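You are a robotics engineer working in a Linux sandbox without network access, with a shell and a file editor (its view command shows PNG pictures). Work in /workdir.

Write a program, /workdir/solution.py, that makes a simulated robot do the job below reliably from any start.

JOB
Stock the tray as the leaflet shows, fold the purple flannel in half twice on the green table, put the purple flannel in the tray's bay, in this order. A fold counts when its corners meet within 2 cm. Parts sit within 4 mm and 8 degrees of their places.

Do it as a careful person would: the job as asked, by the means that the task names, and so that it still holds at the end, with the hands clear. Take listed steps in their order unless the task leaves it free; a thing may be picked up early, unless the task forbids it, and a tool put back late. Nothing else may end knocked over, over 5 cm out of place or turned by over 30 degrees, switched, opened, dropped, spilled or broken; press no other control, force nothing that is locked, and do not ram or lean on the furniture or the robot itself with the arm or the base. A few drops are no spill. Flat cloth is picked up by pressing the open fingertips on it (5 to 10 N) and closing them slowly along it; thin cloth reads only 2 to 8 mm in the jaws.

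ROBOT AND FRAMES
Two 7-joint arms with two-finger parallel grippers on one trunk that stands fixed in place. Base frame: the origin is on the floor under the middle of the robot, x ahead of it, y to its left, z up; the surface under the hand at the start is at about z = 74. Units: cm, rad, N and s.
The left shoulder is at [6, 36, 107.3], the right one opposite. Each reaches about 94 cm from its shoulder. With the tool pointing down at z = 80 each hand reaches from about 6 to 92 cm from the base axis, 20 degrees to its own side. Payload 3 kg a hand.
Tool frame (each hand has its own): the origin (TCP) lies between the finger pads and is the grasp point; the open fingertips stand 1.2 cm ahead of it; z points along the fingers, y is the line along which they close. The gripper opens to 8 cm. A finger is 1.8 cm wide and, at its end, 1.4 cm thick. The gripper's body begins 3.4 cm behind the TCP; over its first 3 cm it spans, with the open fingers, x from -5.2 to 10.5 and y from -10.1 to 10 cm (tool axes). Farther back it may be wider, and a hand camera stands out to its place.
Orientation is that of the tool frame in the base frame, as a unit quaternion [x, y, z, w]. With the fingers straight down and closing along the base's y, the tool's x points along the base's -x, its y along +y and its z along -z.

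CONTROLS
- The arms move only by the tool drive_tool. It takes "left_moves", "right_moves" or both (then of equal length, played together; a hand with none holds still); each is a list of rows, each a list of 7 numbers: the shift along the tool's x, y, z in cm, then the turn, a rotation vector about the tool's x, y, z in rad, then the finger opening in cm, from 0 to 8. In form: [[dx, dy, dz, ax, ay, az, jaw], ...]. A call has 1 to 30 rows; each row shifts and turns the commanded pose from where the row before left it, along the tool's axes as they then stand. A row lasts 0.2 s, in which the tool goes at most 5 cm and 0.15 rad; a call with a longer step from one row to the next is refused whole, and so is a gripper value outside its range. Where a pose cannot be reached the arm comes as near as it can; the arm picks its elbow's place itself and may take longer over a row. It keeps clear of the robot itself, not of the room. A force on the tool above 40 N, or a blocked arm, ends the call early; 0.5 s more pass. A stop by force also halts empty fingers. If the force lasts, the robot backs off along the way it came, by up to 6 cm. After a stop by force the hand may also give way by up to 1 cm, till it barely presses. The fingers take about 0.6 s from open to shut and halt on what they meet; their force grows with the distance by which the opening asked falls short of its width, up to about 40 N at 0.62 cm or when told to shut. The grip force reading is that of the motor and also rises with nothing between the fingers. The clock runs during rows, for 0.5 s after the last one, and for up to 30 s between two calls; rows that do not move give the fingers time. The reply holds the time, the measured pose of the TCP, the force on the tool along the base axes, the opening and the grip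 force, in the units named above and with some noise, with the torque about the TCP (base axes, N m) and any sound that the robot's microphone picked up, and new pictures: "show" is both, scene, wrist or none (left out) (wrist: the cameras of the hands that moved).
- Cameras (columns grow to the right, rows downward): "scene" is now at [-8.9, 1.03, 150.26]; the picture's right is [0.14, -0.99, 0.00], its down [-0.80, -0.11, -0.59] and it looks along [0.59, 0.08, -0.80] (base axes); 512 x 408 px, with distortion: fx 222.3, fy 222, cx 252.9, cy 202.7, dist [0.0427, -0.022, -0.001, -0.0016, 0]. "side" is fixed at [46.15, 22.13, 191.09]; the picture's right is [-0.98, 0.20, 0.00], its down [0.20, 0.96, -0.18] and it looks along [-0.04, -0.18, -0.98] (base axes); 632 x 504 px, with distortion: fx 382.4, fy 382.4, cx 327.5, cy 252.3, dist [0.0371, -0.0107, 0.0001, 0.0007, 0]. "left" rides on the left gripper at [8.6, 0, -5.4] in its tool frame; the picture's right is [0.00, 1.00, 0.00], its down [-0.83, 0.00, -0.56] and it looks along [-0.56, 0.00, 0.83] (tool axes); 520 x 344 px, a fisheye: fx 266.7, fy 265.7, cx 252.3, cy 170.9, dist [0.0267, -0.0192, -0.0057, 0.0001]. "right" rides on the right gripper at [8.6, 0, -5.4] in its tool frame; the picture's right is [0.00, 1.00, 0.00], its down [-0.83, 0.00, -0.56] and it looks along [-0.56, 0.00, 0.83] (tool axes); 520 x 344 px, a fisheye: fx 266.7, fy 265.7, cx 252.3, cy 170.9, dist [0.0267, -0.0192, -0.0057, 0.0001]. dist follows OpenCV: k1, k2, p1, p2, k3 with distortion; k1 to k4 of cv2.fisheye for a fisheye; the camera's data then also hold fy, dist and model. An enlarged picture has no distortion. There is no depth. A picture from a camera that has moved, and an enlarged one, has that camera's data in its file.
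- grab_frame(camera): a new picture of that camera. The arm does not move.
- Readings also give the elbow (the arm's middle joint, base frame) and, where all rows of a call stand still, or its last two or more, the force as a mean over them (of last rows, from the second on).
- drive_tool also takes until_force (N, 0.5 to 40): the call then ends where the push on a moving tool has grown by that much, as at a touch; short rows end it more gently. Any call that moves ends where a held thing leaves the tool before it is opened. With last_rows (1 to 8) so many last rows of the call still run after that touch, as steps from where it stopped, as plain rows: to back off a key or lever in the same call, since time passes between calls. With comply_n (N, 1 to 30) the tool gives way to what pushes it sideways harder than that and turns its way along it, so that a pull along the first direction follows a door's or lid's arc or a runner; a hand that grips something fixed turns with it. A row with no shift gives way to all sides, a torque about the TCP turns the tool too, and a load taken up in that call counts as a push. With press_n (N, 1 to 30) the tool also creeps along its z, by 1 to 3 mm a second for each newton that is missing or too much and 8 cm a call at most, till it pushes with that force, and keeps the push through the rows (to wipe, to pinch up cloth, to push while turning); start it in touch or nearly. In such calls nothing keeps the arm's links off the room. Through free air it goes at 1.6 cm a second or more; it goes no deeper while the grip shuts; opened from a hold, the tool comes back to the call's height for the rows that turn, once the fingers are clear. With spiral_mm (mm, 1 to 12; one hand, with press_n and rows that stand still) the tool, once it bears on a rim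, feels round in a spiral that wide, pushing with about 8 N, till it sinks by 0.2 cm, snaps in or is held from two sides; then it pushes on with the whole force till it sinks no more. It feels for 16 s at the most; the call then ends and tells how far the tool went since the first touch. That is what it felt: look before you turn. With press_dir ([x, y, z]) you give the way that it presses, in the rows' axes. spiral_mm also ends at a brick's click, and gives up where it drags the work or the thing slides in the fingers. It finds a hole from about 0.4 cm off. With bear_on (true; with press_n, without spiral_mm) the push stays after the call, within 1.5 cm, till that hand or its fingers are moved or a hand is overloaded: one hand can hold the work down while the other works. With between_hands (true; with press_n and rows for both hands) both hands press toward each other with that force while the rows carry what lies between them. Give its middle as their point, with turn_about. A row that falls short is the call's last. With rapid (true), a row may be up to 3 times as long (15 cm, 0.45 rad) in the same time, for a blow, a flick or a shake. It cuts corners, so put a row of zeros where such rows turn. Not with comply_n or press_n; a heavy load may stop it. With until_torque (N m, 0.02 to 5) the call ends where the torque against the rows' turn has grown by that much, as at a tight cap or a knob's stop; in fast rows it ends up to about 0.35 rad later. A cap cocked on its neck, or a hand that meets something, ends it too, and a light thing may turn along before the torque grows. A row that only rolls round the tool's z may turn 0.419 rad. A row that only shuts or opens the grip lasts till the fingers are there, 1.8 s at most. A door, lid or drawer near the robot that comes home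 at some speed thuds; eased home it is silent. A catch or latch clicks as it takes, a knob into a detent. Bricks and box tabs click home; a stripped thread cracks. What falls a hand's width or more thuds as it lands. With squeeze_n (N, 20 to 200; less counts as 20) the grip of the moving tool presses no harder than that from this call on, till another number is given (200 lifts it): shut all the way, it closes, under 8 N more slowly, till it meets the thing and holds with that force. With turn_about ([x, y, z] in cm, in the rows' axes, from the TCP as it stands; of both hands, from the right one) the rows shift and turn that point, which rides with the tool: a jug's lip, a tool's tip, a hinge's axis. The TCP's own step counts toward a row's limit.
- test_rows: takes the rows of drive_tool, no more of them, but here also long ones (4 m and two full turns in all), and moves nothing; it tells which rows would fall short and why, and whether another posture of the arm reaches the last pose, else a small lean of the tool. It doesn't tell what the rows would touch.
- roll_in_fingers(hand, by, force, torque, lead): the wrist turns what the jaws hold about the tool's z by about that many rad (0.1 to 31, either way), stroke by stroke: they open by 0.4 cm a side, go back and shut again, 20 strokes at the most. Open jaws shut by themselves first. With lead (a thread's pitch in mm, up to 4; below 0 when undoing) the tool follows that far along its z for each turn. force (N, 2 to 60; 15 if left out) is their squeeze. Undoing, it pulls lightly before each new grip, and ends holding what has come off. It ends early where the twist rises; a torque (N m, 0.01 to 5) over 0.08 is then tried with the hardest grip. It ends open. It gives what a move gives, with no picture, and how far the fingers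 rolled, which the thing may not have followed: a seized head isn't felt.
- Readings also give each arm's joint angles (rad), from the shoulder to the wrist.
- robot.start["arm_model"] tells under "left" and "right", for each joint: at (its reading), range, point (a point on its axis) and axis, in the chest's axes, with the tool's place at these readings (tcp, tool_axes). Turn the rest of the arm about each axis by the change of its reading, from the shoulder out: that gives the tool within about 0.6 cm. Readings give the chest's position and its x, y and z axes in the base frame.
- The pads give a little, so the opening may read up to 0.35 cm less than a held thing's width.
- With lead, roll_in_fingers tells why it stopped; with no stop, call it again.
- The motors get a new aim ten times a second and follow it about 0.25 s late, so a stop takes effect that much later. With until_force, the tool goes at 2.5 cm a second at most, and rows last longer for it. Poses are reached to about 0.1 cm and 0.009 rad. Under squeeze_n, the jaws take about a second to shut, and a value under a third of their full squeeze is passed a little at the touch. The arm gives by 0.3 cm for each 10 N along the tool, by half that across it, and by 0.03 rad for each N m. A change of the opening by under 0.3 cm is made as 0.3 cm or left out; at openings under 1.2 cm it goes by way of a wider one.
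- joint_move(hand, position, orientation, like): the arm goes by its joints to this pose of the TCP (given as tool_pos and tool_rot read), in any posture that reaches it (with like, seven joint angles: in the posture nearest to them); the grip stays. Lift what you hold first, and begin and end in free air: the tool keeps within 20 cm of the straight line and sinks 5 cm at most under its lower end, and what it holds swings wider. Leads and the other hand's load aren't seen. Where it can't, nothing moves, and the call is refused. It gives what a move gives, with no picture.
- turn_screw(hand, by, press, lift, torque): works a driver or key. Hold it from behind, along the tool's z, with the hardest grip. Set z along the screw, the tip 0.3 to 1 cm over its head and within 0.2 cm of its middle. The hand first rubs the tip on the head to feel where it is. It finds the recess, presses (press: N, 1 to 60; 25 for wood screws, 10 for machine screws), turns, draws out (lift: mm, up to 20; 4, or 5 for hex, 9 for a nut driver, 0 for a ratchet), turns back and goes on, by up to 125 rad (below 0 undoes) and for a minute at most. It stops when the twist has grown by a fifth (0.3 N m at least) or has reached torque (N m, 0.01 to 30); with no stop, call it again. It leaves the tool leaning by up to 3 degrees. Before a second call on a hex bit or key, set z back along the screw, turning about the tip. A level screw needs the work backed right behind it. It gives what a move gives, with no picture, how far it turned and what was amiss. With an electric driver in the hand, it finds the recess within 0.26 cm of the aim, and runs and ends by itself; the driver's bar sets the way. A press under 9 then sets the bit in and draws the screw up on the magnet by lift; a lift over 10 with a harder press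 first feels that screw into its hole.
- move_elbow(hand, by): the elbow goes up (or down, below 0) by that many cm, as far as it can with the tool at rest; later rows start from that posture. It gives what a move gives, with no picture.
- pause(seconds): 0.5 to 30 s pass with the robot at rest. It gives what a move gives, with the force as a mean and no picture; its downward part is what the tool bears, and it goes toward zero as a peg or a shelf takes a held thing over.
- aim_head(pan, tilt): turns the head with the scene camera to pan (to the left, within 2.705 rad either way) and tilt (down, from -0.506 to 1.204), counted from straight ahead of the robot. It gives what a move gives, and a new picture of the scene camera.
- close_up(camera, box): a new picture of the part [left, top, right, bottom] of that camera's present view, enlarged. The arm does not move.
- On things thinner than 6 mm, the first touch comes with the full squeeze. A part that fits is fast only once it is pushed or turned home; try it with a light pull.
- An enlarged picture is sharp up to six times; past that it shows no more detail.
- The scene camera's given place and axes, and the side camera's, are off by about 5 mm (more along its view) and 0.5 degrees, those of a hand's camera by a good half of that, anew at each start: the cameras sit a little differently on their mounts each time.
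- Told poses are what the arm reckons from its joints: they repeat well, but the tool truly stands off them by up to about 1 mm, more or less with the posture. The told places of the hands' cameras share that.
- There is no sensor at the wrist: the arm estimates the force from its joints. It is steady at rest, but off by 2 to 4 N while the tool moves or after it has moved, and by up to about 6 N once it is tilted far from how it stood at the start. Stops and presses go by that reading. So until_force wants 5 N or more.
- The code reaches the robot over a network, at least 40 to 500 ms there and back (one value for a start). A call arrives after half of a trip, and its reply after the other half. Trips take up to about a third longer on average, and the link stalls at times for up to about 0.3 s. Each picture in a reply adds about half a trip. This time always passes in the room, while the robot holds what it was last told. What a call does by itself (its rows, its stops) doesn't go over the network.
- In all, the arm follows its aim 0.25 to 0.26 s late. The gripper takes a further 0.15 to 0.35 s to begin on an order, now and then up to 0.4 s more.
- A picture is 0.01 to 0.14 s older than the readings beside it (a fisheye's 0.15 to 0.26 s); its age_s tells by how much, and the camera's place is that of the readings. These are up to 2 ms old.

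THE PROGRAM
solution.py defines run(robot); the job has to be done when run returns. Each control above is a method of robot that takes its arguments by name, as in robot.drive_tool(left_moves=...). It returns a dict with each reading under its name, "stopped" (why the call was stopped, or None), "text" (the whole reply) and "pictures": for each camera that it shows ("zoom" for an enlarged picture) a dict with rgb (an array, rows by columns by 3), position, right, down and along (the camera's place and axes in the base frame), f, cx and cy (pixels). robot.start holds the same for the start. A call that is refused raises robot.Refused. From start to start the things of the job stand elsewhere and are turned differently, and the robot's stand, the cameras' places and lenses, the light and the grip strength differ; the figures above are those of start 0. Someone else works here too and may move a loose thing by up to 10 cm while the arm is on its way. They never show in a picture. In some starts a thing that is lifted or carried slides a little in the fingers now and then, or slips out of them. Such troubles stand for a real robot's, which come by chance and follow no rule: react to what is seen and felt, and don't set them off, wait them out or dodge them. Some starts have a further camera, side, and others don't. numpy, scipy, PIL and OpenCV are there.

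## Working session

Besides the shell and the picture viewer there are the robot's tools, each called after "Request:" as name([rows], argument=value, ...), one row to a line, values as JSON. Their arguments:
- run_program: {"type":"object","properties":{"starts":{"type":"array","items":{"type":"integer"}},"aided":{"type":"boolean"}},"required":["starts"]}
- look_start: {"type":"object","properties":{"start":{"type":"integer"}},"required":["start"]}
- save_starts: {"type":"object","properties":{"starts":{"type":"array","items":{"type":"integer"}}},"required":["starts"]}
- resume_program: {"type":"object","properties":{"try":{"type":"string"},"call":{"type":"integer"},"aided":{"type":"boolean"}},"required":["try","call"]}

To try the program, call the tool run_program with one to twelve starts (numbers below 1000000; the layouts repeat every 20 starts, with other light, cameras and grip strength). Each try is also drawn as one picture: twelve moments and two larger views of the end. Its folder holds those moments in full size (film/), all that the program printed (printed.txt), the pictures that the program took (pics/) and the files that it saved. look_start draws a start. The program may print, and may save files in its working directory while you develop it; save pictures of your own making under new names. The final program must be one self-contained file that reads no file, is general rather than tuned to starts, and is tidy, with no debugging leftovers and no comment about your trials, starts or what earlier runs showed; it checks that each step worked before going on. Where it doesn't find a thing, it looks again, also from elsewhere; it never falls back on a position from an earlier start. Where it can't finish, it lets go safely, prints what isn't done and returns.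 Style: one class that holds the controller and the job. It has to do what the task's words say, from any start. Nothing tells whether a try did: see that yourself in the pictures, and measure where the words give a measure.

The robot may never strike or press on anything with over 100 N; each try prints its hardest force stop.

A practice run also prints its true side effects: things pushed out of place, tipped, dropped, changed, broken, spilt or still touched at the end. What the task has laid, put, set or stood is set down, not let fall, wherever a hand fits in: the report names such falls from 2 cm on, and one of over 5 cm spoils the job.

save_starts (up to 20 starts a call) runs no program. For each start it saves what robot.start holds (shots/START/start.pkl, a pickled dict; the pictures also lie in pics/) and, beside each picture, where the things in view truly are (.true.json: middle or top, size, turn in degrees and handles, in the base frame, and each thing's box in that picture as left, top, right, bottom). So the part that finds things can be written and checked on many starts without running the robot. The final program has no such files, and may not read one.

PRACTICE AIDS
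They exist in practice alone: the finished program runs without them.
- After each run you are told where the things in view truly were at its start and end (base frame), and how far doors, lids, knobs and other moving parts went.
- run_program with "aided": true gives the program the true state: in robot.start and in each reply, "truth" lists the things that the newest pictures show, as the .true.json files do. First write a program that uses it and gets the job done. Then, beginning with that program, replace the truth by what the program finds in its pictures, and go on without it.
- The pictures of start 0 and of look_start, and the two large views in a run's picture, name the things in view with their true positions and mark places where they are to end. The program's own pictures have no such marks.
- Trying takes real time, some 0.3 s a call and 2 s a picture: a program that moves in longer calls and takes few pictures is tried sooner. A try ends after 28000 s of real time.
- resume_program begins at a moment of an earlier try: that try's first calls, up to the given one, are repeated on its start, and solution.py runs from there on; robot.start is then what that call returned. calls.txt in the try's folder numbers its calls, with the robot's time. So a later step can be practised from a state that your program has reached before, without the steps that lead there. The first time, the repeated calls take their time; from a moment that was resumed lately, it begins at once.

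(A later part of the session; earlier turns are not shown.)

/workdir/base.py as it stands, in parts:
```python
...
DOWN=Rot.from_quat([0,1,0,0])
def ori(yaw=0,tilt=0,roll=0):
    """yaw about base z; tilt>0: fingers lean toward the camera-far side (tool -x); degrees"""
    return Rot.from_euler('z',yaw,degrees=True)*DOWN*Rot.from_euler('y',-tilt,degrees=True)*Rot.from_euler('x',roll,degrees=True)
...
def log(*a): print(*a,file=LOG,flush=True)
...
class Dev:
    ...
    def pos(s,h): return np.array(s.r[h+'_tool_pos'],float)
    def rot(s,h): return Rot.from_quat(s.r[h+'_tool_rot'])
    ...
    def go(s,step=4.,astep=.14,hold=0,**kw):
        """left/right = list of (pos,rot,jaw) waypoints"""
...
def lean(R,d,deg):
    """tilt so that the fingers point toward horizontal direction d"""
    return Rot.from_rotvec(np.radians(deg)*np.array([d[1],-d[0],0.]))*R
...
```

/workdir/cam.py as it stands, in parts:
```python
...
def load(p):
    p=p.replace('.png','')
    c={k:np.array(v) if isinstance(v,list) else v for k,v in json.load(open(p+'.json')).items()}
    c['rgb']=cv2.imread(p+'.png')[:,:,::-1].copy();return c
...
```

Request:
run_program(starts=[20,21,22,23,24,25], aided=true)

```text
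start 20: the program ran to its end; ended at 182 s after 70 calls; force stops 0; side effects: none; picture: runs/017_start20/film.png
truly, at the start (base frame, cm): little green bottle middle [38.7, 25.9, 78.0], turned 131.0 degrees; little pink bottle middle [53.0, -13.8, 78.0], turned 29.0 degrees; little black bottle middle [50.1, 39.7, 78.0], turned -39.0 degrees; little yellow bottle middle [46.9, -9.5, 78.0], turned 63.0 degrees; blue tumbler middle [36.1, 17.1, 78.0], turned -81.0 degrees; soap dish middle [35.9, 4.8, 75.0], turned 129.0 degrees; guest soap middle [40.2, -19.8, 75.2], turned 29.0 degrees; purple flannel middle [51.2, -33.7, 75.5], its own corners [[45.9, -31.4, 74.3], [48.0, -47.5, 74.4], [53.7, -43.0, 75.0], [59.5, -22.6, 74.3]], 39% lying open; green table top [68.4, -10.0, 74.0], turned -90.0 degrees; tray's bay top [55.4, 9.9, 74.6], turned -90.0 degrees; welcome tray middle [55.4, 17.0, 75.4], turned -90.0 degrees; leaflet middle [77.8, 30.3, 87.3], turned -90.0 degrees
truly, at the end (base frame, cm): little green bottle middle [63.3, 32.1, 78.6], turned -90.0 degrees; little pink bottle middle [57.8, 31.9, 78.6], turned -89.0 degrees; little black bottle middle [52.5, 31.9, 78.6], turned -90.0 degrees; little yellow bottle middle [47.0, 31.8, 78.6], turned -90.0 degrees; blue tumbler middle [60.5, 25.0, 78.6], turned -49.0 degrees; soap dish middle [35.4, -1.9, 75.0], turned 123.0 degrees; guest soap middle [50.5, 25.5, 75.8], turned 90.0 degrees; purple flannel middle [51.2, -33.7, 75.5], its own corners [[45.9, -31.4, 74.3], [48.0, -47.5, 74.4], [53.7, -43.0, 75.0], [59.5, -22.6, 74.3]], 39% lying open; green table top [68.4, -10.0, 74.0], turned -90.0 degrees; tray's bay top [55.3, 9.6, 74.6], turned -90.0 degrees

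start 21: the program ran to its end; ended at 146 s after 67 calls; force stops 0; side effects: none; picture: runs/017_start21/film.png
truly, at the start (base frame, cm): little green bottle middle [46.1, 49.2, 78.0], turned -56.0 degrees; little pink bottle middle [51.2, 25.7, 78.0], turned 8.0 degrees; little black bottle middle [49.3, 41.3, 78.0], turned 30.0 degrees; little yellow bottle middle [53.4, 50.7, 78.0], turned 14.0 degrees; blue tumbler middle [64.8, 0.8, 78.0], turned -139.0 degrees; soap dish middle [50.6, 15.1, 75.0], turned -174.0 degrees; guest soap middle [58.8, -10.0, 75.2], turned 40.0 degrees; purple flannel middle [73.5, -24.1, 75.7], its own corners [[69.6, -19.5, 74.3], [63.4, -34.2, 74.4], [72.5, -31.4, 75.1], [85.6, -18.3, 74.3]], 38% lying open; green table top [83.4, 0.0, 74.0], turned -90.0 degrees; tray's bay top [70.4, 19.8, 74.6], turned -90.0 degrees; welcome tray middle [70.4, 27.0, 75.4], turned -90.0 degrees; leaflet middle [99.2, 19.4, 87.3], turned -86.0 degrees
truly, at the end (base frame, cm): little green bottle middle [78.5, 42.1, 78.6], turned -90.0 degrees; little pink bottle middle [73.1, 42.0, 78.6], turned -89.0 degrees; little black bottle middle [67.7, 42.1, 78.6], turned -91.0 degrees; little yellow bottle middle [62.3, 41.9, 78.6], turned -91.0 degrees; blue tumbler middle [75.6, 35.1, 78.6], turned -108.0 degrees; soap dish middle [65.5, 35.0, 75.6], turned -90.0 degrees; guest soap middle [65.4, 35.3, 76.3], turned 89.0 degrees; purple flannel middle [73.5, -24.1, 75.7], its own corners [[69.6, -19.5, 74.3], [63.4, -34.2, 74.4], [72.5, -31.4, 75.1], [85.6, -18.3, 74.3]], 38% lying open; green table top [83.4, 0.0, 74.0], turned -90.0 degrees; tray's bay top [70.3, 19.7, 74.6], turned -90.0 degrees

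start 22: the program ran to its end; ended at 141 s after 66 calls; force stops 0; side effects: none; picture: runs/017_start22/film.png
truly, at the start (base frame, cm): little green bottle middle [58.2, 55.4, 78.0], turned -56.0 degrees; little pink bottle middle [39.1, 16.6, 78.0], turned -89.0 degrees; little black bottle middle [43.3, 51.1, 78.0], turned 84.0 degrees; little yellow bottle middle [43.6, 24.1, 78.0], turned 106.0 degrees; blue tumbler middle [39.4, 37.2, 78.0], turned -2.0 degrees; soap dish middle [40.3, 6.9, 75.0], turned 65.0 degrees; guest soap middle [47.7, -7.1, 75.2], turned -67.0 degrees; purple flannel middle [63.6, -27.2, 75.5], its own corners [[61.7, -21.7, 74.3], [51.4, -34.0, 74.4], [57.7, -36.2, 74.3], [76.8, -26.5, 74.3]], 39% lying open; green table top [73.4, 0.0, 74.0], turned -90.0 degrees; tray's bay top [60.4, 19.9, 74.6], turned -90.0 degrees; welcome tray middle [60.4, 27.0, 75.4], turned -90.0 degrees; leaflet middle [88.6, 35.3, 87.3], turned -90.0 degrees
truly, at the end (base frame, cm): little green bottle middle [68.6, 42.2, 78.6], turned -90.0 degrees; little pink bottle middle [63.2, 42.2, 78.6], turned -91.0 degrees; little black bottle middle [57.7, 42.1, 78.6], turned -90.0 degrees; little yellow bottle middle [52.3, 42.1, 78.6], turned -91.0 degrees; blue tumbler middle [65.7, 35.2, 78.6], turned -4.0 degrees; soap dish middle [55.4, 35.3, 75.6], turned -90.0 degrees; guest soap middle [55.5, 35.2, 76.3], turned -92.0 degrees; purple flannel middle [63.6, -27.2, 75.5], its own corners [[61.7, -21.7, 74.3], [51.4, -34.0, 74.4], [57.7, -36.2, 74.3], [76.8, -26.5, 74.3]], 39% lying open; green table top [73.4, 0.0, 74.0], turned -90.0 degrees; tray's bay top [60.4, 19.8, 74.6], turned -90.0 degrees

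start 23: the program ran to its end; ended at 174 s after 69 calls; force stops 0; side effects: none; picture: runs/017_start23/film.png
truly, at the start (base frame, cm): little green bottle middle [50.6, 54.3, 78.0], turned 170.0 degrees; little pink bottle middle [38.9, 34.5, 78.0], turned 73.0 degrees; little black bottle middle [32.6, 32.2, 78.0], turned -124.0 degrees; little yellow bottle middle [34.8, 43.4, 78.0], turned -115.0 degrees; blue tumbler middle [38.2, 22.4, 78.0], turned -110.0 degrees; soap dish middle [37.1, 14.3, 75.0], turned -78.0 degrees; guest soap middle [46.4, 0.0, 75.2], turned 138.0 degrees; purple flannel middle [56.2, -26.9, 76.0], its own corners [[52.6, -22.4, 74.3], [49.3, -35.6, 75.9], [54.9, -35.1, 77.4], [68.5, -22.1, 74.3]], 34% lying open; green table top [68.4, 5.0, 74.0], turned -90.0 degrees; tray's bay top [55.4, 24.9, 74.6], turned -90.0 degrees; welcome tray middle [55.4, 32.0, 75.4], turned -90.0 degrees; leaflet middle [87.0, 37.6, 87.3], turned -86.0 degrees
truly, at the end (base frame, cm): little green bottle middle [63.3, 46.9, 78.6], turned -90.0 degrees; little pink bottle middle [57.8, 46.7, 78.6], turned -87.0 degrees; little black bottle middle [32.6, 32.2, 78.0], turned -124.0 degrees; little yellow bottle middle [47.1, 46.7, 78.6], turned -90.0 degrees; blue tumbler middle [60.4, 39.9, 78.6], turned -86.0 degrees; soap dish middle [50.5, 39.8, 76.0], turned 90.0 degrees; guest soap middle [49.8, 39.5, 76.6], turned -89.0 degrees; purple flannel middle [56.2, -26.9, 76.0], its own corners [[52.6, -22.4, 74.3], [49.3, -35.6, 75.9], [54.9, -35.1, 77.4], [68.5, -22.1, 74.3]], 34% lying open; green table top [68.4, 5.0, 74.0], turned -90.0 degrees; tray's bay top [55.2, 24.5, 74.6], turned -90.0 degrees; welcome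 tray middle [55.2, 31.6, 75.4], turned -90.0 degrees

start 24: the program ran to its end; ended at 172 s after 69 calls; force stops 0; side effects: none; picture: runs/017_start24/film.png
truly, at the start (base frame, cm): little green bottle middle [39.4, 11.0, 78.0], turned 143.0 degrees; little pink bottle middle [38.3, 37.4, 78.0], turned -60.0 degrees; little black bottle middle [40.8, 17.6, 78.0], turned 5.0 degrees; little yellow bottle middle [38.1, 50.6, 78.0], turned -32.0 degrees; blue tumbler middle [49.1, -3.2, 78.0], turned 36.0 degrees; soap dish middle [35.1, 25.9, 75.0], turned 10.0 degrees; guest soap middle [41.1, 1.7, 75.2], turned -179.0 degrees; purple flannel middle [51.1, -22.9, 75.6], its own corners [[46.7, -19.5, 74.3], [44.3, -35.5, 74.4], [50.0, -32.8, 74.9], [62.5, -14.4, 74.3]], 38% lying open; green table top [68.4, 5.0, 74.0], turned -90.0 degrees; tray's bay top [55.4, 24.8, 74.6], turned -90.0 degrees; welcome tray middle [55.4, 32.0, 75.4], turned -90.0 degrees; leaflet middle [88.8, 22.7, 87.3], turned -73.0 degrees
truly, at the end (base frame, cm): little green bottle middle [63.5, 46.9, 78.6], turned -90.0 degrees; little pink bottle middle [58.0, 46.7, 78.6], turned -81.0 degrees; little black bottle middle [52.8, 46.8, 78.6], turned -90.0 degrees; little yellow bottle middle [47.2, 46.7, 78.6], turned -90.0 degrees; blue tumbler middle [60.8, 39.9, 78.6], turned 79.0 degrees; soap dish middle [50.3, 39.8, 75.6], turned 90.0 degrees; guest soap middle [50.6, 40.1, 77.0], turned -91.0 degrees; purple flannel middle [51.1, -22.9, 75.6], its own corners [[46.7, -19.5, 74.3], [44.3, -35.5, 74.4], [50.0, -32.8, 74.9], [62.5, -14.4, 74.3]], 38% lying open; green table top [68.4, 5.0, 74.0], turned -90.0 degrees; tray's bay top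 [55.6, 24.4, 74.6], turned -90.0 degrees; welcome tray middle [55.5, 31.6, 75.4], turned -90.0 degrees

start 25: the program ran to its end; ended at 199 s after 70 calls; force stops 0; side effects: none; picture: runs/017_start25/film.png
truly, at the start (base frame, cm): little green bottle middle [40.3, 41.5, 78.0], turned 28.0 degrees; little pink bottle middle [32.2, 32.5, 78.0], turned -89.0 degrees; little black bottle middle [35.1, 41.7, 78.0], turned -120.0 degrees; little yellow bottle middle [30.7, 25.0, 78.0], turned 122.0 degrees; blue tumbler middle [36.3, 16.6, 78.0], turned -85.0 degrees; soap dish middle [38.8, 29.1, 75.0], turned -165.0 degrees; guest soap middle [36.8, 3.5, 75.2], turned 164.0 degrees; purple flannel middle [47.6, -34.4, 75.7], its own corners [[44.0, -30.0, 74.3], [37.0, -44.0, 74.4], [46.4, -41.7, 75.0], [59.8, -29.4, 74.3]], 39% lying open; green table top [68.4, -5.0, 74.0], turned -90.0 degrees; tray's bay top [55.4, 14.8, 74.6], turned -90.0 degrees; welcome tray middle [55.4, 22.0, 75.4], turned -90.0 degrees; leaflet middle [87.7, 11.8, 87.3], turned -106.0 degrees
truly, at the end (base frame, cm): little green bottle middle [63.4, 37.2, 78.6], turned -91.0 degrees; little pink bottle middle [58.0, 37.2, 78.6], turned -89.0 degrees; little black bottle middle [52.5, 37.2, 78.6], turned -79.0 degrees; little yellow bottle middle [30.7, 25.0, 78.0], turned 122.0 degrees; blue tumbler middle [59.5, 30.7, 78.3], turned -67.0 degrees; soap dish middle [50.2, 30.0, 75.6], turned -90.0 degrees; guest soap middle [50.4, 30.2, 76.3], turned -88.0 degrees; purple flannel middle [47.6, -34.4, 75.7], its own corners [[44.0, -30.0, 74.3], [37.0, -44.0, 74.4], [46.4, -41.7, 75.0], [59.8, -29.4, 74.3]], 39% lying open; green table top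 [68.4, -5.0, 74.0], turned -90.0 degrees; tray's bay top [55.3, 14.8, 74.6], turned -90.0 degrees
```

```bash
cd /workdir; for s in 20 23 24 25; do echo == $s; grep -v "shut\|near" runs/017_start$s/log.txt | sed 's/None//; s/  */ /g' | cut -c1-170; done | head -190
```

```text
== 20
little yellow bottle
 lift t 14.6 rel tool [0.13 0.06 1.31] rel tray [ -8.5 -26.6 87.9] yaw 63.0 tilt 0 gap 2.61 40.7 F [-1.0, -2.0, -1.2]
 over t 20.6 rel tool [ 0.17 -0. 1.35] rel tray [-8.3 15.1 87.9] yaw -90.0 tilt 0 gap 2.61 41.0 F [-0.8, -0.8, -2.5]
 down t 24.1 rel tool [ 0.14 -0.01 1.35] rel tray [-8.2 15.1 78.6] yaw -90.0 tilt 0 gap 2.61 41.3 F [0.9, -0.5, 1.8]
 END t 26.9 rel tool [ 0.2 -0.02 13.39] rel tray [-8.2 15.1 78.6] yaw -90.0 tilt 0 gap 3.73 0.1 F [-1.8, -2.1, -1.9]
little black bottle
 lift t 34.9 rel tool [-0.04 -0.05 1.29] rel tray [-5.3 22.7 88. ] yaw -39.0 tilt 0 gap 2.61 41.1 F [-2.5, -0.6, -1.6]
 over t 37.3 rel tool [-0.06 -0.05 1.29] rel tray [-2.6 15.1 88. ] yaw -90.0 tilt 0 gap 2.61 41.0 F [-2.1, 0.2, -1.7]
 down t 41.1 stopped in row 6 (left hand): the force on the tool changed by as much as was asked; the commanded pose now lies on the row's line, as far along as the tool 
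 END t 44.5 rel tool [ 0.03 -0.05 13.37] rel tray [-2.6 15.2 78.6] yaw -91.0 tilt 0 gap 3.73 0.0 F [-2.4, 0.1, -1.4]
little pink bottle
 lift t 58.5 rel tool [-0.06 0.07 1.36] rel tray [ -2.6 -30.8 87.8] yaw 29.0 tilt 0 gap 2.61 40.7 F [-2.4, -0.7, 0.2]
 over t 66.2 rel tool [-0.04 -0.07 1.44] rel tray [ 3.1 15.1 87.9] yaw -90.0 tilt 1 gap 2.61 41.0 F [-2.7, -0.8, 0.4]
 down t 69.2 stopped in row 4 (left hand): the force on the tool changed by as much as was asked; the commanded pose now lies on the row's line, as far along as the tool 
 spiral t 87.6 rel tool [-0.06 -0.05 1.38] rel tray [ 2.3 14.8 78.6] yaw -89.0 tilt 1 gap 2.61 41.1 F [6.4, 0.2, 7.0]
t: 87.6
left_tool_pos: [57.61, 31.84, 79.98]
left_tool_rot: [-0.005, 1.0, 0.002, 0.01]
left_ft_force: [6.4, 0.2, 7.0]
left_mean force: [-3.6, -0.51, 6.64]
left_ft_torque: [0.09, -0.39, 0.08]
left_fing
 END t 91.6 rel tool [-0.46 0.03 12.81] rel tray [ 2.4 14.9 78.6] yaw -89.0 tilt 0 gap 3.73 0.0 F [-1.3, -0.8, -0.5]
little green bottle
 lift t 101.9 rel tool [-0.09 0.01 1.28] rel tray [-16.7 8.9 88.1] yaw 131.0 tilt 0 gap 2.61 40.5 F [-1.5, -1.2, -1.2]
 over t 106.3 rel tool [-0.01 0.01 1.27] rel tray [ 8.3 15.3 88.1] yaw -91.0 tilt 0 gap 2.61 41.3 F [-3.5, -0.2, 0.2]
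 down t 109.3 stopped in row 3 (left hand): the force on the tool changed by as much as was asked; the commanded pose now lies on the row's line, as far along as the tool
 spiral t 116.0 stopped in row 3 (left hand): it sank and bears again, or is held from two sides; the commanded pose is now the measured one rel tool [0.04 0.01 1.33] rel
t: 116.0
left_tool_pos: [63.35, 32.1, 79.93]
left_tool_rot: [-0.001, 1.0, -0.002, -0.005]
left_ft_force: [-1.6, -1.4, 0.0]
left_mean force: [-1.94, -1.35, 6.05]
left_ft_torque: [0.11, 0.12, 0.12]
left
 END t 118.7 rel tool [ 0.04 -0.05 13.39] rel tray [ 7.9 15.1 78.6] yaw -90.0 tilt 0 gap 3.73 0.0 F [-2.2, -0.7, -1.6]
blue tumbler
 lift t 126.9 rel tool [-0.02 -0.06 2.6 ] rel tray [-19.3 0.1 88. ] yaw -81.0 tilt 0 gap 5.21 40.9 F [-3.4, -0.3, -2.9]
 over t 130.1 rel tool [ 0.01 -0.02 2.66] rel tray [ 5.3 8.2 88.1] yaw -49.0 tilt 0 gap 5.21 41.1 F [-2.6, -1.1, -1.9]
 down t 133.1 stopped in row 4 (left hand): the force on the tool changed by as much as was asked; the commanded pose now lies on the row's line, as far along as the tool
 spiral t 138.5 stopped in row 3 (left hand): it sank and bears again, or is held from two sides; the commanded pose is now the measured one rel tool [ 0.04 -0.04 2.62] r
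t: 138.5
left_tool_pos: [60.52, 25.05, 81.22]
left_tool_rot: [0.001, 1.0, -0.001, 0.004]
left_ft_force: [-2.2, -0.3, -0.3]
left_mean force: [-4.2, -1.05, 5.55]
left_ft_torque: [0.09, -0.17, 0.16]
left
 END t 140.9 rel tool [ 0.12 -0.04 13.31] rel tray [ 5.1 8. 78.6] yaw -49.0 tilt 0 gap 6.53 0.1 F [-2.4, -0.4, -0.6]
soap dish
 lift t 148.6 rel tool [-4.9 -8.1 11.23] rel tray [-20. -18.9 75. ] yaw 123.0 tilt 0 gap 0.0 30.3 F [-2.3, -1.1, 0.2]
 over t 153.0 rel tool [27.01 11.51 11.17] rel tray [-20. -18.9 75. ] yaw 123.0 tilt 0 gap 0.0 30.9 F [-3.1, -1.4, -0.9]
 down t 156.5 rel tool [27.07 11.24 1.71] rel tray [-20. -18.9 75. ] yaw 123.0 tilt 0 gap 0.0 30.3 F [-3.6, -1.2, 1.1]
 END t 159.3 rel tool [27.02 11.44 16.92] rel tray [-20. -18.9 75. ] yaw 123.0 tilt 0 gap 1.91 0.0 F [-3.1, -0.8, -1.2]
guest soap
 lift t 169.8 rel tool [-0.09 0.01 1.32] rel tray [-15.2 -36.9 85.2] yaw 29.0 tilt 0 gap 3.5 40.5 F [-0.7, 0.0, 0.1]
 over t 173.2 rel tool [-0.13 0.04 1.34] rel tray [-4.8 8.4 85.1] yaw 90.0 tilt 10 gap 3.5 41.2 F [-2.0, -1.2, -0.6]
 down t 176.4 rel tool [-0.09 -0.06 1.3 ] rel tray [-4.9 8.1 77.1] yaw 90.0 tilt 10 gap 3.5 40.6 F [-2.3, -1.5, -0.2]
 END t 179.3 rel tool [-0.03 -2.13 16.01] rel tray [-4.9 8.5 75.8] yaw 90.0 tilt 0 gap 5.02 0.2 F [-1.9, -0.8, 0.3]
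== 23
little yellow bottle
 lift t 11.2 rel tool [-0.06 0.05 1.28] rel tray [-20.6 11.4 88. ] yaw -115.0 tilt 0 gap 2.62 35.1 F [1.4, -0.7, -3.1]
 over t 12.9 rel tool [-0.03 -0.02 1.31] rel tray [-8. 15. 88.] yaw -90.0 tilt 0 gap 2.62 34.5 F [0.6, 0.5, -1.6]
 down t 16.5 rel tool [-0.07 0.01 1.26] rel tray [-8. 15.1 78.7] yaw -90.0 tilt 0 gap 2.62 35.4 F [0.7, 1.0, -0.4]
 END t 19.9 rel tool [ 0.05 -0.02 13.31] rel tray [-8. 15.1 78.6] yaw -90.0 tilt 0 gap 3.72 0.0 F [-0.7, 1.1, -1.2]
little black bottle
 lift t 26.2 rel tool [-0.13 0.12 13.77] rel tray [-22.8 0.2 78. ] yaw -124.0 tilt 0 gap 0.0 23.8 F [-0.9, 0.2, 0.6]
 over t 28.7 rel tool [ 20.19 -15.05 11.21] rel tray [-22.8 0.2 78. ] yaw -124.0 tilt 0 gap 0.0 23.7 F [-0.6, 1.3, -1.6]
 down t 32.2 rel tool [ 20.09 -15.06 1.8 ] rel tray [-22.8 0.2 78. ] yaw -124.0 tilt 0 gap 0.0 24.2 F [1.2, 0.1, -0.1]
 END t 35.1 rel tool [ 20.16 -15.16 13.88] rel tray [-22.8 0.2 78. ] yaw -124.0 tilt 0 gap 3.7 0.0 F [1.3, 0.1, -2.4]
little pink bottle
 lift t 46.4 rel tool [ 0.07 -0.05 1.34] rel tray [-16.4 2.5 88. ] yaw 73.0 tilt 0 gap 2.62 34.8 F [1.0, -0.3, -1.8]
 over t 52.5 rel tool [0.01 0.02 1.32] rel tray [ 2.8 15.3 88. ] yaw -90.0 tilt 0 gap 2.62 34.9 F [0.0, -0.3, -0.7]
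 down t 55.6 stopped in row 4 (left hand): the force on the tool changed by as much as was asked; the commanded pose now lies on the row's line, as far along as the tool 
 spiral t 73.9 rel tool [0.04 0. 1.26] rel tray [ 2.3 14.7 78.6] yaw -87.0 tilt 1 gap 2.62 34.5 F [-2.4, -1.1, 8.0]
t: 73.9
left_tool_pos: [57.74, 46.7, 79.86]
left_tool_rot: [-0.018, 1.0, 0.0, 0.0]
left_ft_force: [-2.4, -1.1, 8.0]
left_mean force: [0.19, 0.82, 6.42]
left_ft_torque: [-0.02, -0.01, -0.12]
left_finge
 END t 77.2 rel tool [-0.03 -0.09 13.01] rel tray [ 2.4 14.7 78.6] yaw -87.0 tilt 0 gap 3.72 0.1 F [-1.0, 1.0, -0.9]
little green bottle
 lift t 86.1 rel tool [0.04 0.04 1.3 ] rel tray [-4.8 22.3 88. ] yaw 170.0 tilt 0 gap 2.62 34.3 F [0.1, 1.3, -2.9]
 over t 89.8 rel tool [-0.01 0. 1.28] rel tray [ 8.4 15.3 88. ] yaw -91.0 tilt 0 gap 2.62 35.0 F [-0.7, 1.2, 0.0]
 down t 92.8 stopped in row 3 (left hand): the force on the tool changed by as much as was asked; the commanded pose now lies on the row's line, as far along as the tool 
 spiral t 99.5 stopped in row 3 (left hand): it sank and bears again, or is held from two sides; the commanded pose is now the measured one rel tool [-0.01 -0.05 1.34] re
t: 99.5
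left_tool_pos: [63.29, 46.96, 79.94]
left_tool_rot: [-0.001, 1.0, -0.004, -0.001]
left_ft_force: [0.0, 1.7, 0.6]
left_mean force: [0.05, 0.31, 5.54]
left_ft_torque: [-0.12, 0.06, -0.18]
left_f
 END t 102.4 rel tool [-0.09 -0.01 13.42] rel tray [ 7.9 14.9 78.6] yaw -90.0 tilt 0 gap 3.72 0.0 F [0.9, -0.4, -1.3]
blue tumbler
 lift t 110.5 rel tool [0.03 0.03 2.57] rel tray [-17.2 -9.5 88.1] yaw -110.0 tilt 0 gap 5.3 35.4 F [0.1, -0.5, -1.1]
 over t 113.0 rel tool [-0.01 0.04 2.6 ] rel tray [ 5.3 8.2 87.9] yaw -87.0 tilt 0 gap 5.3 35.2 F [-0.4, 0.2, -1.2]
 down t 116.0 stopped in row 4 (left hand): the force on the tool changed by as much as was asked; the commanded pose now lies on the row's line, as far along as the tool
 spiral t 120.8 stopped in row 3 (left hand): it sank and bears again, or is held from two sides; the commanded pose is now the measured one rel tool [ 0.01 -0.01 2.57] r
t: 120.8
left_tool_pos: [60.39, 39.92, 81.17]
left_tool_rot: [-0.003, 1.0, -0.002, 0.003]
left_ft_force: [0.7, -0.3, 0.2]
left_mean force: [-1.88, -0.37, 3.95]
left_ft_torque: [0.09, -0.16, -0.13]
lef
 END t 123.5 rel tool [ 0.09 0.04 13.43] rel tray [ 5. 7.9 78.6] yaw -86.0 tilt 0 gap 6.52 0.1 F [0.2, 0.2, -2.6]
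soap dish
 lift t 131.4 rel tool [-0.05 -3.6 1.11] rel tray [-18.3 -17.6 85. ] yaw -78.0 tilt 0 gap 0.23 34.8 F [0.4, 0.8, -2.2]
 over t 136.7 rel tool [-0.01 -3.49 1.15] rel tray [-5. 8.1 84.9] yaw 90.0 tilt 0 gap 0.23 35.1 F [-0.1, 0.6, -1.0]
 down t 140.2 stopped in row 6 (left hand): the force on the tool changed by as much as was asked; the commanded pose now lies on the row's line, as far along as the tool
 spiral t 146.1 stopped in row 3 (left hand): it sank and bears again, or is held from two sides; the commanded pose is now the measured one rel tool [-0.01 -3.6 1.06] re
t: 146.1
left_tool_pos: [46.83, 39.81, 76.79]
left_tool_rot: [-0.706, 0.707, -0.032, 0.02]
left_ft_force: [-0.2, 0.7, 0.9]
left_mean force: [-1.11, 0.82, 5.27]
left_ft_torque: [-0.21, -0.09, 0.08]
lef
 END t 149.1 rel tool [-0.18 -2.56 16.05] rel tray [-4.9 7.8 76. ] yaw 90.0 tilt 6 gap 1.94 0.1 F [0.6, 0.6, -2.3]
guest soap
 lift t 160.9 rel tool [-0.06 0.03 1.34] rel tray [ -9. -32. 85.1] yaw 138.0 tilt 0 gap 3.51 34.9 F [0.7, 0.8, -1.1]
 over t 165.4 rel tool [-0.07 0.02 1.35] rel tray [-4.8 8.3 85. ] yaw -90.0 tilt 10 gap 3.51 34.8 F [0.7, 0.0, -1.1]
 down t 168.6 stopped in row 5 (left hand): the force on the tool changed by as much as was asked; the commanded pose now lies on the row's line, as far along as the tool
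 END t 171.5 rel tool [ 0.62 -3.02 15.02] rel tray [-5.6 7.5 76.6] yaw -89.0 tilt 6 gap 5.02 0.2 F [-0.8, 0.2, -2.6]
== 24
little yellow bottle
 lift t 10.7 rel tool [0.03 0.04 1.32] rel tray [-17.4 18.6 87.9] yaw -33.0 tilt 0 gap 2.64 26.9 F [-2.0, 1.3, -0.8]
 over t 13.2 rel tool [ 0.06 -0.03 1.35] rel tray [-8.1 15.1 88. ] yaw -91.0 tilt 1 gap 2.64 27.1 F [-2.7, 0.4, 0.0]
 down t 16.7 rel tool [ 0.11 -0.04 1.32] rel tray [-8.2 15.1 78.6] yaw -91.0 tilt 0 gap 2.64 27.0 F [-2.1, 0.3, 1.0]
 END t 19.5 rel tool [ 0.15 -0.16 13.44] rel tray [-8.2 15.1 78.6] yaw -91.0 tilt 0 gap 3.74 0.0 F [-1.2, 0.6, -0.1]
little black bottle
 lift t 27.1 rel tool [-0.03 0.03 1.3 ] rel tray [-14.6 -14.4 88. ] yaw 5.0 tilt 0 gap 2.64 27.3 F [-2.4, -0.2, -0.6]
 over t 30.4 rel tool [ 0.07 -0.03 1.31] rel tray [-2.7 15.2 88.1] yaw -90.0 tilt 1 gap 2.64 26.6 F [-2.2, -0.7, -0.6]
 down t 34.2 stopped in row 6 (left hand): the force on the tool changed by as much as was asked; the commanded pose now lies on the row's line, as far along as the tool 
 END t 37.3 rel tool [-0.01 0.07 13.48] rel tray [-2.6 15.2 78.6] yaw -90.0 tilt 0 gap 3.72 0.0 F [-1.3, 0.3, 0.4]
little pink bottle
 lift t 45.3 rel tool [-0.08 0.02 1.33] rel tray [-17.1 5.5 88. ] yaw -60.0 tilt 0 gap 2.64 27.0 F [-1.1, 1.1, -1.0]
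 over t 47.4 rel tool [-0.05 -0.01 1.33] rel tray [ 2.9 15.3 88. ] yaw -89.0 tilt 1 gap 2.64 26.8 F [-2.8, 2.2, 0.2]
 down t 50.6 stopped in row 4 (left hand): the force on the tool changed by as much as was asked; the commanded pose now lies on the row's line, as far along as the tool 
 spiral t 68.8 rel tool [0.04 0.03 1.23] rel tray [ 2.3 14.8 78.6] yaw -82.0 tilt 1 gap 2.62 26.9 F [6.6, -4.9, 7.1]
t: 68.8
left_tool_pos: [57.72, 46.77, 79.83]
left_tool_rot: [-0.026, 1.0, 0.001, 0.01]
left_ft_force: [6.6, -4.9, 7.1]
left_mean force: [-1.86, 0.05, 8.22]
left_ft_torque: [-0.17, -0.2, 0.12]
left_fin
 END t 71.9 rel tool [-0.41 -0.28 12.95] rel tray [ 2.5 14.8 78.6] yaw -82.0 tilt 0 gap 3.72 0.0 F [-1.6, 1.3, 0.7]
little green bottle
 lift t 81.4 rel tool [ 0.05 -0.04 1.32] rel tray [-16. -20.9 88. ] yaw 143.0 tilt 0 gap 2.64 26.9 F [-1.5, 1.2, -1.1]
 over t 85.5 rel tool [-0.03 0.04 1.24] rel tray [ 8.5 15.3 88.1] yaw -91.0 tilt 0 gap 2.64 27.6 F [-2.4, 1.9, 0.2]
 down t 88.5 stopped in row 4 (left hand): the force on the tool changed by as much as was asked; the commanded pose now lies on the row's line, as far along as the tool 
 spiral t 94.4 stopped in row 3 (left hand): it sank and bears again, or is held from two sides; the commanded pose is now the measured one rel tool [-0.06 0. 1.28] rel t
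t: 94.4
left_tool_pos: [63.35, 47.01, 79.88]
left_tool_rot: [0.002, 1.0, -0.004, -0.002]
left_ft_force: [-1.5, -0.5, 1.7]
left_mean force: [-2.53, -0.18, 7.22]
left_ft_torque: [-0.03, 0.04, -0.06]
lef
 END t 97.2 rel tool [ 0.04 -0.02 13.41] rel tray [ 7.9 14.9 78.6] yaw -90.0 tilt 0 gap 3.74 0.1 F [-1.6, 0.1, 0.6]
blue tumbler
 lift t 106.5 rel tool [0.01 0.03 2.75] rel tray [ -6.3 -35.2 87.8] yaw 36.0 tilt 0 gap 5.2 26.7 F [-1.2, 0.4, -1.1]
 over t 109.8 rel tool [-0.09 0.03 2.68] rel tray [ 5.4 8.2 87.8] yaw 78.0 tilt 0 gap 5.2 27.1 F [-1.6, -0.5, -0.7]
 down t 112.9 stopped in row 4 (left hand): the force on the tool changed by as much as was asked; the commanded pose now lies on the row's line, as far along as the tool
 spiral t 116.8 stopped in row 3 (left hand): it sank and bears again, or is held from two sides; the commanded pose is now the measured one rel tool [-0.06 0.05 2.73] re
t: 116.8
left_tool_pos: [60.55, 39.96, 81.33]
left_tool_rot: [-0.004, 1.0, -0.001, -0.002]
left_ft_force: [-1.7, 1.3, 1.1]
left_mean force: [-3.48, -0.18, 4.98]
left_ft_torque: [-0.06, -0.05, 0.02]
le
 END t 119.5 rel tool [ 0.02 0.01 13.42] rel tray [ 5.1 8. 78.6] yaw 78.0 tilt 0 gap 6.49 0.1 F [-1.8, -0.1, -0.5]
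soap dish
 lift t 128.5 rel tool [-0.04 -3.49 1.15] rel tray [-20.4 -6. 85. ] yaw 10.0 tilt 0 gap 0.24 26.5 F [-1.6, -0.1, -0.4]
 over t 131.3 rel tool [-0.02 -3.54 1.21] rel tray [-5. 8.1 85. ] yaw 90.0 tilt 0 gap 0.24 26.9 F [-1.3, -0.6, -0.2]
 down t 134.8 stopped in row 6 (left hand): the force on the tool changed by as much as was asked; the commanded pose now lies on the row's line, as far along as the tool
 spiral t 146.4 stopped in row 3 (left hand): it sank and bears again, or is held from two sides; the commanded pose is now the measured one rel tool [-0.07 -3.49 1.16] r
t: 146.4
left_tool_pos: [46.8, 39.74, 76.74]
left_tool_rot: [0.707, -0.707, 0.007, 0.002]
left_ft_force: [-1.7, -0.7, 3.4]
left_mean force: [-2.13, 0.04, 7.67]
left_ft_torque: [0.18, 0.04, 0.18]
left_
```

```bash
cd /workdir && for s in 20 21 22 23 24 25; do echo == $s; grep "MOVED\|lost\|left the tool" runs/017_start$s/log.txt | cut -c1-200; done; echo; grep -A1 "black bottle" runs/017_start23/log.txt | cut -c1-300; grep -A1 "yellow bottle" runs/017_start25/log.txt | cut -c1-300;  grep -A2 "soap dish" runs/017_start20/log.txt | cut -c1-300; grep -A6 "blue tumbler" runs/017_start25/log.txt | sed 's/stopped in.*rel tool/STOP/' | cut -c1-200;  grep -A6 "guest soap" runs/017_start24/log.txt | sed 's/stopped in.*rel tool/STOP/'| cut -c1-200; sed -n 10,16p runs/017_start23/calls.txt | cut -c1-250; python3 -c "
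import pickle,pprint
s=pickle.load(open('shots/3/start.pkl','rb'));print(s.keys());print(s['arm_model']['left'])"
```

```text
== 20
== 21
== 22
== 23
== 24
== 25

little black bottle
    shut t 25.3 None rel tool [-0.13  0.12 13.77] rel tray [-22.8   0.2  78. ] yaw -124.0 tilt 0 gap 0.0 24.2 F [-1.0, 0.2, 0.7]
little yellow bottle
    shut t 11.9 None rel tool [ 0.07 -0.05 12.8 ] rel tray [-24.7   3.   78. ] yaw 122.0 tilt 0 gap 0.0 18.4 F [2.1, 0.5, 0.3]
soap dish
    shut t 147.1 None rel tool [-4.83 -8.24  1.11] rel tray [-20.  -18.9  75. ] yaw 123.0 tilt 0 gap 0.0 30.0 F [-2.6, -1.7, -0.7]
    lift t 148.6 None rel tool [-4.9  -8.1  11.23] rel tray [-20.  -18.9  75. ] yaw 123.0 tilt 0 gap 0.0 30.3 F [-2.3, -1.1, 0.2]
blue tumbler
    shut t 122.7 None rel tool [-0.04  0.04  2.6 ] rel tray [-19.1  -5.4  78. ] yaw -85.0 tilt 0 gap 5.22 24.0 F [1.4, 0.5, 0.2]
    lift t 124.3 None rel tool [-0.06 -0.02  2.63] rel tray [-19.1  -5.4  88. ] yaw -85.0 tilt 0 gap 5.22 23.9 F [0.9, -0.3, -1.2]
    over t 127.0 None rel tool [-0.06 -0.01  2.6 ] rel tray [ 5.4  8.1 88. ] yaw -53.0 tilt 0 gap 5.22 24.0 F [1.8, -0.5, -1.5]
    near t 128.8 None rel tool [-0.08  0.06  2.58] rel tray [ 5.4  8.2 80.8] yaw -53.0 tilt 0 gap 5.22 24.0 F [0.6, -1.1, -0.2]
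    down t 130.5 STOP [-0.09  0.05  2.61] rel tray [ 5.4  8.2 80.2] yaw -53.0 tilt 0 gap 5.22 24.2 F [1.1, -1.1, -0.5]
    spiral t 147.7 None rel tool [-0.65  0.02  2.32] rel tray [ 5.6  8.3 79.9] yaw -51.0 tilt 11 gap 5.18 23.1 F [-1.4, -5.3, 8.1]
guest soap
    shut t 158.8 None rel tool [-0.15  0.03  1.29] rel tray [-14.2 -30.4  75.2] yaw -179.0 tilt 0 gap 3.54 27.3 F [-2.2, 0.0, 1.1]
    lift t 160.2 None rel tool [-0.16  0.04  1.19] rel tray [-14.3 -30.5  85.3] yaw -179.0 tilt 0 gap 3.54 27.0 F [-1.2, 0.3, -0.9]
    over t 163.5 None rel tool [-0.12  0.05  1.23] rel tray [-4.8  8.4 85.3] yaw -90.0 tilt 10 gap 3.54 27.3 F [-1.2, 0.5, 0.2]
    near t 165.0 None rel tool [-0.14  0.    1.21] rel tray [-4.9  8.1 79.4] yaw -90.0 tilt 10 gap 3.54 27.1 F [-1.4, 0.1, 1.7]
    down t 167.0 STOP [-0.12  0.07  1.24] rel tray [-4.8  8.2 77.5] yaw -90.0 tilt 10 gap 3.54 27.5 F [-1.6, -0.6, 2.4]
    END t 169.7 None rel tool [-0.1  -2.35 14.73] rel tray [-4.8  8.1 77. ] yaw -91.0 tilt 27 gap 5.03 0.2 F [-2.3, 0.7, 1.3]
10 19.9 s drive_tool
11 23.0 s drive_tool
12 23.9 s drive_tool
13 25.3 s drive_tool
14 26.2 s drive_tool
15 28.7 s drive_tool
16 30.4 s drive_tool
dict_keys(['stopped', 'text', 't', 'left_tool_pos', 'left_tool_rot', 'left_ft_force', 'left_ft_torque', 'left_finger_gap', 'left_grip_force', 'left_joint angles', 'left_elbow', 'right_tool_pos', 'right_tool_rot', 'right_ft_force', 'right_ft_torque', 'right_finger_gap', 'right_grip_force', 'right_joint angles', 'right_elbow', 'chest position', 'chest axes', 'head pan, tilt', 'pictures', 'arm_model'])
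{'at': [-0.01257, 0.02845, 0.00175, 2.22879, 0.00017, 0.88418, -0.01152], 'range': [[-2.86234, 2.86234], [-1.72788, 1.72788], [-2.86234, 2.86234], [0.10472, 3.03687], [-2.86234, 2.86234], [-0.57596, 3.12414], [-3.64774, 2.07694]], 'point': [[6.0, 36.0, 0.0], [6.0, 36.0, 0.0], [6.9, 36.01, 31.59], [15.14, 36.1, 31.35], [50.07, 36.48, 13.4], [50.07, 36.48, 13.4], [58.88, 36.57, 2.7]], 'axis': [[0.0, 0.0, -1.0], [-0.0125, 0.9999, 0.0], [-0.0284, -0.0004, -0.9996], [-0.0108, 0.9999, 0.0], [-0.7735, -0.0083, 0.6338], [-0.0109, 0.9999, -0.0002], [-0.0001, 0.0002, 1.0]], 'slides': [False, False, False, False, False, False, False], 'tcp': [58.88, 36.57, -7.3], 'tool_axes': [[-1.0, 0.0006, -0.0001], [0.0006, 1.0, -0.0002], [0.0001, -0.0002, -1.0]]}
```

```bash
cd /workdir
cat > e12.py <<'E'
def run(robot):
    s=Dev(robot)
    s.go(left=([45,36,95],DOWN,8),right=([35,-65,112],DOWN,8))
    def test(W):
        p,R=s.pos('left'),s.rot('left');rows=[]
        for q,Q in W:
            rows.append([*R.inv().apply(np.array(q)-p),*(R.inv()*Q).as_rotvec(),8]);p,R=np.array(q),Q
        return robot.test_rows(left_moves=rows)
    r=test([([32,36,92],ori(0)),([32,36,79.3],ori(0))]);log({k:v for k,v in r.items() if k!='pictures'})
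    r=test([([42,36,92],ori(0)),([42,36,79.3],ori(0))]);log(r['text']);ok=r['text']
    r=test([([92,36,92],ori(0)),([92,36,79.3],ori(0))]);log(r['text'])
    for z in(79.3,76):
      for ln in(0,10,20,30):
        for yaw in(-180,-135,-90,-45,0,45,90):
            o=''
            for rr in(20,22,24,26,28,30):
                R=lean(ori(yaw),(-1,0),ln)
                t=test([([45,36,95],ori(yaw/2)),([45,36,95],R),([6+rr,36,z+11],R),([6+rr,36,z],R)])['text']
                o+='X' if 'short' in t and 'none' not in t.lower() and t[:25]!=ok[:25] else '.'
                if ln==0 and yaw in(0,-90) and rr in(22,26) and z>79: log(yaw,rr,t)
            log(z,ln,yaw,o)
E
cat base.py e12.py > solution.py; python3 - <<'E'
import json,glob,numpy as np
o=[]
for k in range(20):
    T=json.load(open(glob.glob(f'shots/{k}/**/*scene*.true.json',recursive=True)[0]))
    T=T if isinstance(T,list) else T.get('things',T)
    for t in T:
        if 'centre' in t and t['name'] not in('leaflet','welcome tray','purple flannel'):
            r=np.hypot(t['centre'][0]-6,t['centre'][1]-36)
            if r<31:o.append((k,t['name'].split()[1],round(r,1)))
print([(a,b,float(c)) for a,b,c in o])
E
```

```text
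[(3, 'black', 26.9), (3, 'yellow', 29.7), (4, 'dish', 30.8), (5, 'pink', 26.4), (5, 'black', 29.7), (5, 'yellow', 27.0), (7, 'green', 29.7), (13, 'pink', 22.9), (13, 'black', 28.4), (13, 'yellow', 30.4), (16, 'green', 24.2), (16, 'yellow', 30.3), (16, 'tumbler', 22.7), (18, 'black', 30.1), (18, 'yellow', 26.1)]
```

Request:
run_program(starts=[23], aided=true)

```text
start 23: the program ran to its end; ended at 43 s after 340 calls; force stops 0; side effects: none; picture: runs/018_start23/film.png
truly, at the start (base frame, cm): little green bottle middle [50.6, 54.3, 78.0], turned 170.0 degrees; little pink bottle middle [38.9, 34.5, 78.0], turned 73.0 degrees; little black bottle middle [32.6, 32.2, 78.0], turned -124.0 degrees; little yellow bottle middle [34.8, 43.4, 78.0], turned -115.0 degrees; blue tumbler middle [38.2, 22.4, 78.0], turned -110.0 degrees; soap dish middle [37.1, 14.3, 75.0], turned -78.0 degrees; guest soap middle [46.4, 0.0, 75.2], turned 138.0 degrees; purple flannel middle [56.2, -26.9, 76.0], its own corners [[52.6, -22.4, 74.3], [49.3, -35.6, 75.9], [54.9, -35.1, 77.4], [68.5, -22.1, 74.3]], 34% lying open; green table top [68.4, 5.0, 74.0], turned -90.0 degrees; tray's bay top [55.4, 24.9, 74.6], turned -90.0 degrees; welcome tray middle [55.4, 32.0, 75.4], turned -90.0 degrees; leaflet middle [87.0, 37.6, 87.3], turned -86.0 degrees
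truly, at the end (base frame, cm): little green bottle middle [50.6, 54.3, 78.0], turned 170.0 degrees; little pink bottle middle [38.9, 34.5, 78.0], turned 73.0 degrees; little black bottle middle [32.6, 32.2, 78.0], turned -124.0 degrees; little yellow bottle middle [34.8, 43.4, 78.0], turned -115.0 degrees; blue tumbler middle [38.2, 22.4, 78.0], turned -110.0 degrees; soap dish middle [37.1, 14.3, 75.0], turned -78.0 degrees; guest soap middle [46.4, 0.0, 75.2], turned 138.0 degrees; purple flannel middle [56.2, -26.9, 76.0], its own corners [[52.6, -22.4, 74.3], [49.3, -35.6, 75.9], [54.9, -35.1, 77.4], [68.5, -22.1, 74.3]], 34% lying open; green table top [68.4, 5.0, 74.0], turned -90.0 degrees; tray's bay top [55.4, 24.9, 74.6], turned -90.0 degrees; welcome tray middle [55.4, 32.0, 75.4], turned -90.0 degrees; leaflet middle [87.0, 37.6, 87.3], turned -86.0 degrees
```

```bash
cd /workdir && cut -c1-700 runs/018_start23/log.txt | awk 'length>40{print;next}{printf "%s | ",$0}'
```

```text
{'stopped': None, 'text': 'every row is in reach', 'every row is in reach': '', 'truth': [{'name': 'little green bottle', 'centre': [50.6, 54.3, 78.0], 'size': [2.7, 2.7, 8.0], 'yaw': 170.0, 'tilt': 0, 'foot_top_z': [74.0, 82.0]}, {'name': 'little pink bottle', 'centre': [38.9, 34.5, 78.0], 'size': [2.7, 2.7, 8.0], 'yaw': 73.0, 'tilt': 0, 'foot_top_z': [74.0, 82.0]}, {'name': 'little black bottle', 'centre': [32.6, 32.2, 78.0], 'size': [2.7, 2.7, 8.0], 'yaw': -124.0, 'tilt': 0, 'foot_top_z': [74.0, 82.0]}, {'name': 'little yellow bottle', 'centre': [34.8, 43.4, 78.0], 'size': [2.7, 2.7, 8.0], 'yaw': -115.0, 'tilt': 0, 'foot_top_z': [74.0, 82.0]}, {'name': 'blue tumbler', 'centre': [38.2, 22.
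every row is in reach | left hand would fall short: row 1, 2 (row 1: the arm is stretched; short by 5.5 cm and 0.0 rad; no clear posture reaches the last pose from here)
79.3 0 -180 XXXXX. | 79.3 0 -135 XXX... | -90 22 left hand would fall short: row 3, 4 (row 3: joint 2, 4 at its end (1 is at the shoulder); short by 3.4 cm and 0.0 rad; another posture of the arm reaches the last pose)
-90 26 every row is in reach | 79.3 0 -90 XXX... | 79.3 0 -45 XXX... | 0 22 left hand would fall short: row 3, 4 (row 3: joint 2, 4 at its end (1 is at the shoulder); short by 3.4 cm and 0.0 rad; another posture of the arm reaches the last pose)
0 26 every row is in reach | 79.3 0 0 XXX... | 79.3 0 45 XXX... | 79.3 0 90 XXX... | 79.3 10 -180 XXX... | 79.3 10 -135 X..... | 79.3 10 -90 X..... | 79.3 10 -45 X..... | 79.3 10 0 X..... | 79.3 10 45 X..... | 79.3 10 90 X..... | 79.3 20 -180 X..... | 79.3 20 -135 ...... | 79.3 20 -90 ...... | 79.3 20 -45 ...... | 79.3 20 0 ...... | 79.3 20 45 ...... | 79.3 20 90 ...... | 79.3 30 -180 ...... | 79.3 30 -135 ...... | 79.3 30 -90 ...... | 79.3 30 -45 ...... | 79.3 30 0 ...... | 79.3 30 45 ...... | 79.3 30 90 ...... | 76 0 -180 XXXXX. | 76 0 -135 XXX... | 76 0 -90 XXX... | 76 0 -45 XXX... | 76 0 0 XXX... | 76 0 45 XXX... | 76 0 90 XXX... | 76 10 -180 XXX... | 76 10 -135 X..... | 76 10 -90 XX.... | 76 10 -45 X..... | 76 10 0 X..... | 76 10 45 X..... | 76 10 90 X..... | 76 20 -180 X..... | 76 20 -135 ...... | 76 20 -90 ...... | 76 20 -45 ...... | 76 20 0 ...... | 76 20 45 ...... | 76 20 90 ...... | 76 30 -180 ...... | 76 30 -135 ...... | 76 30 -90 ...... | 76 30 -45 ...... | 76 30 0 ...... | 76 30 45 ...... | 76 30 90 ...... | 
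```

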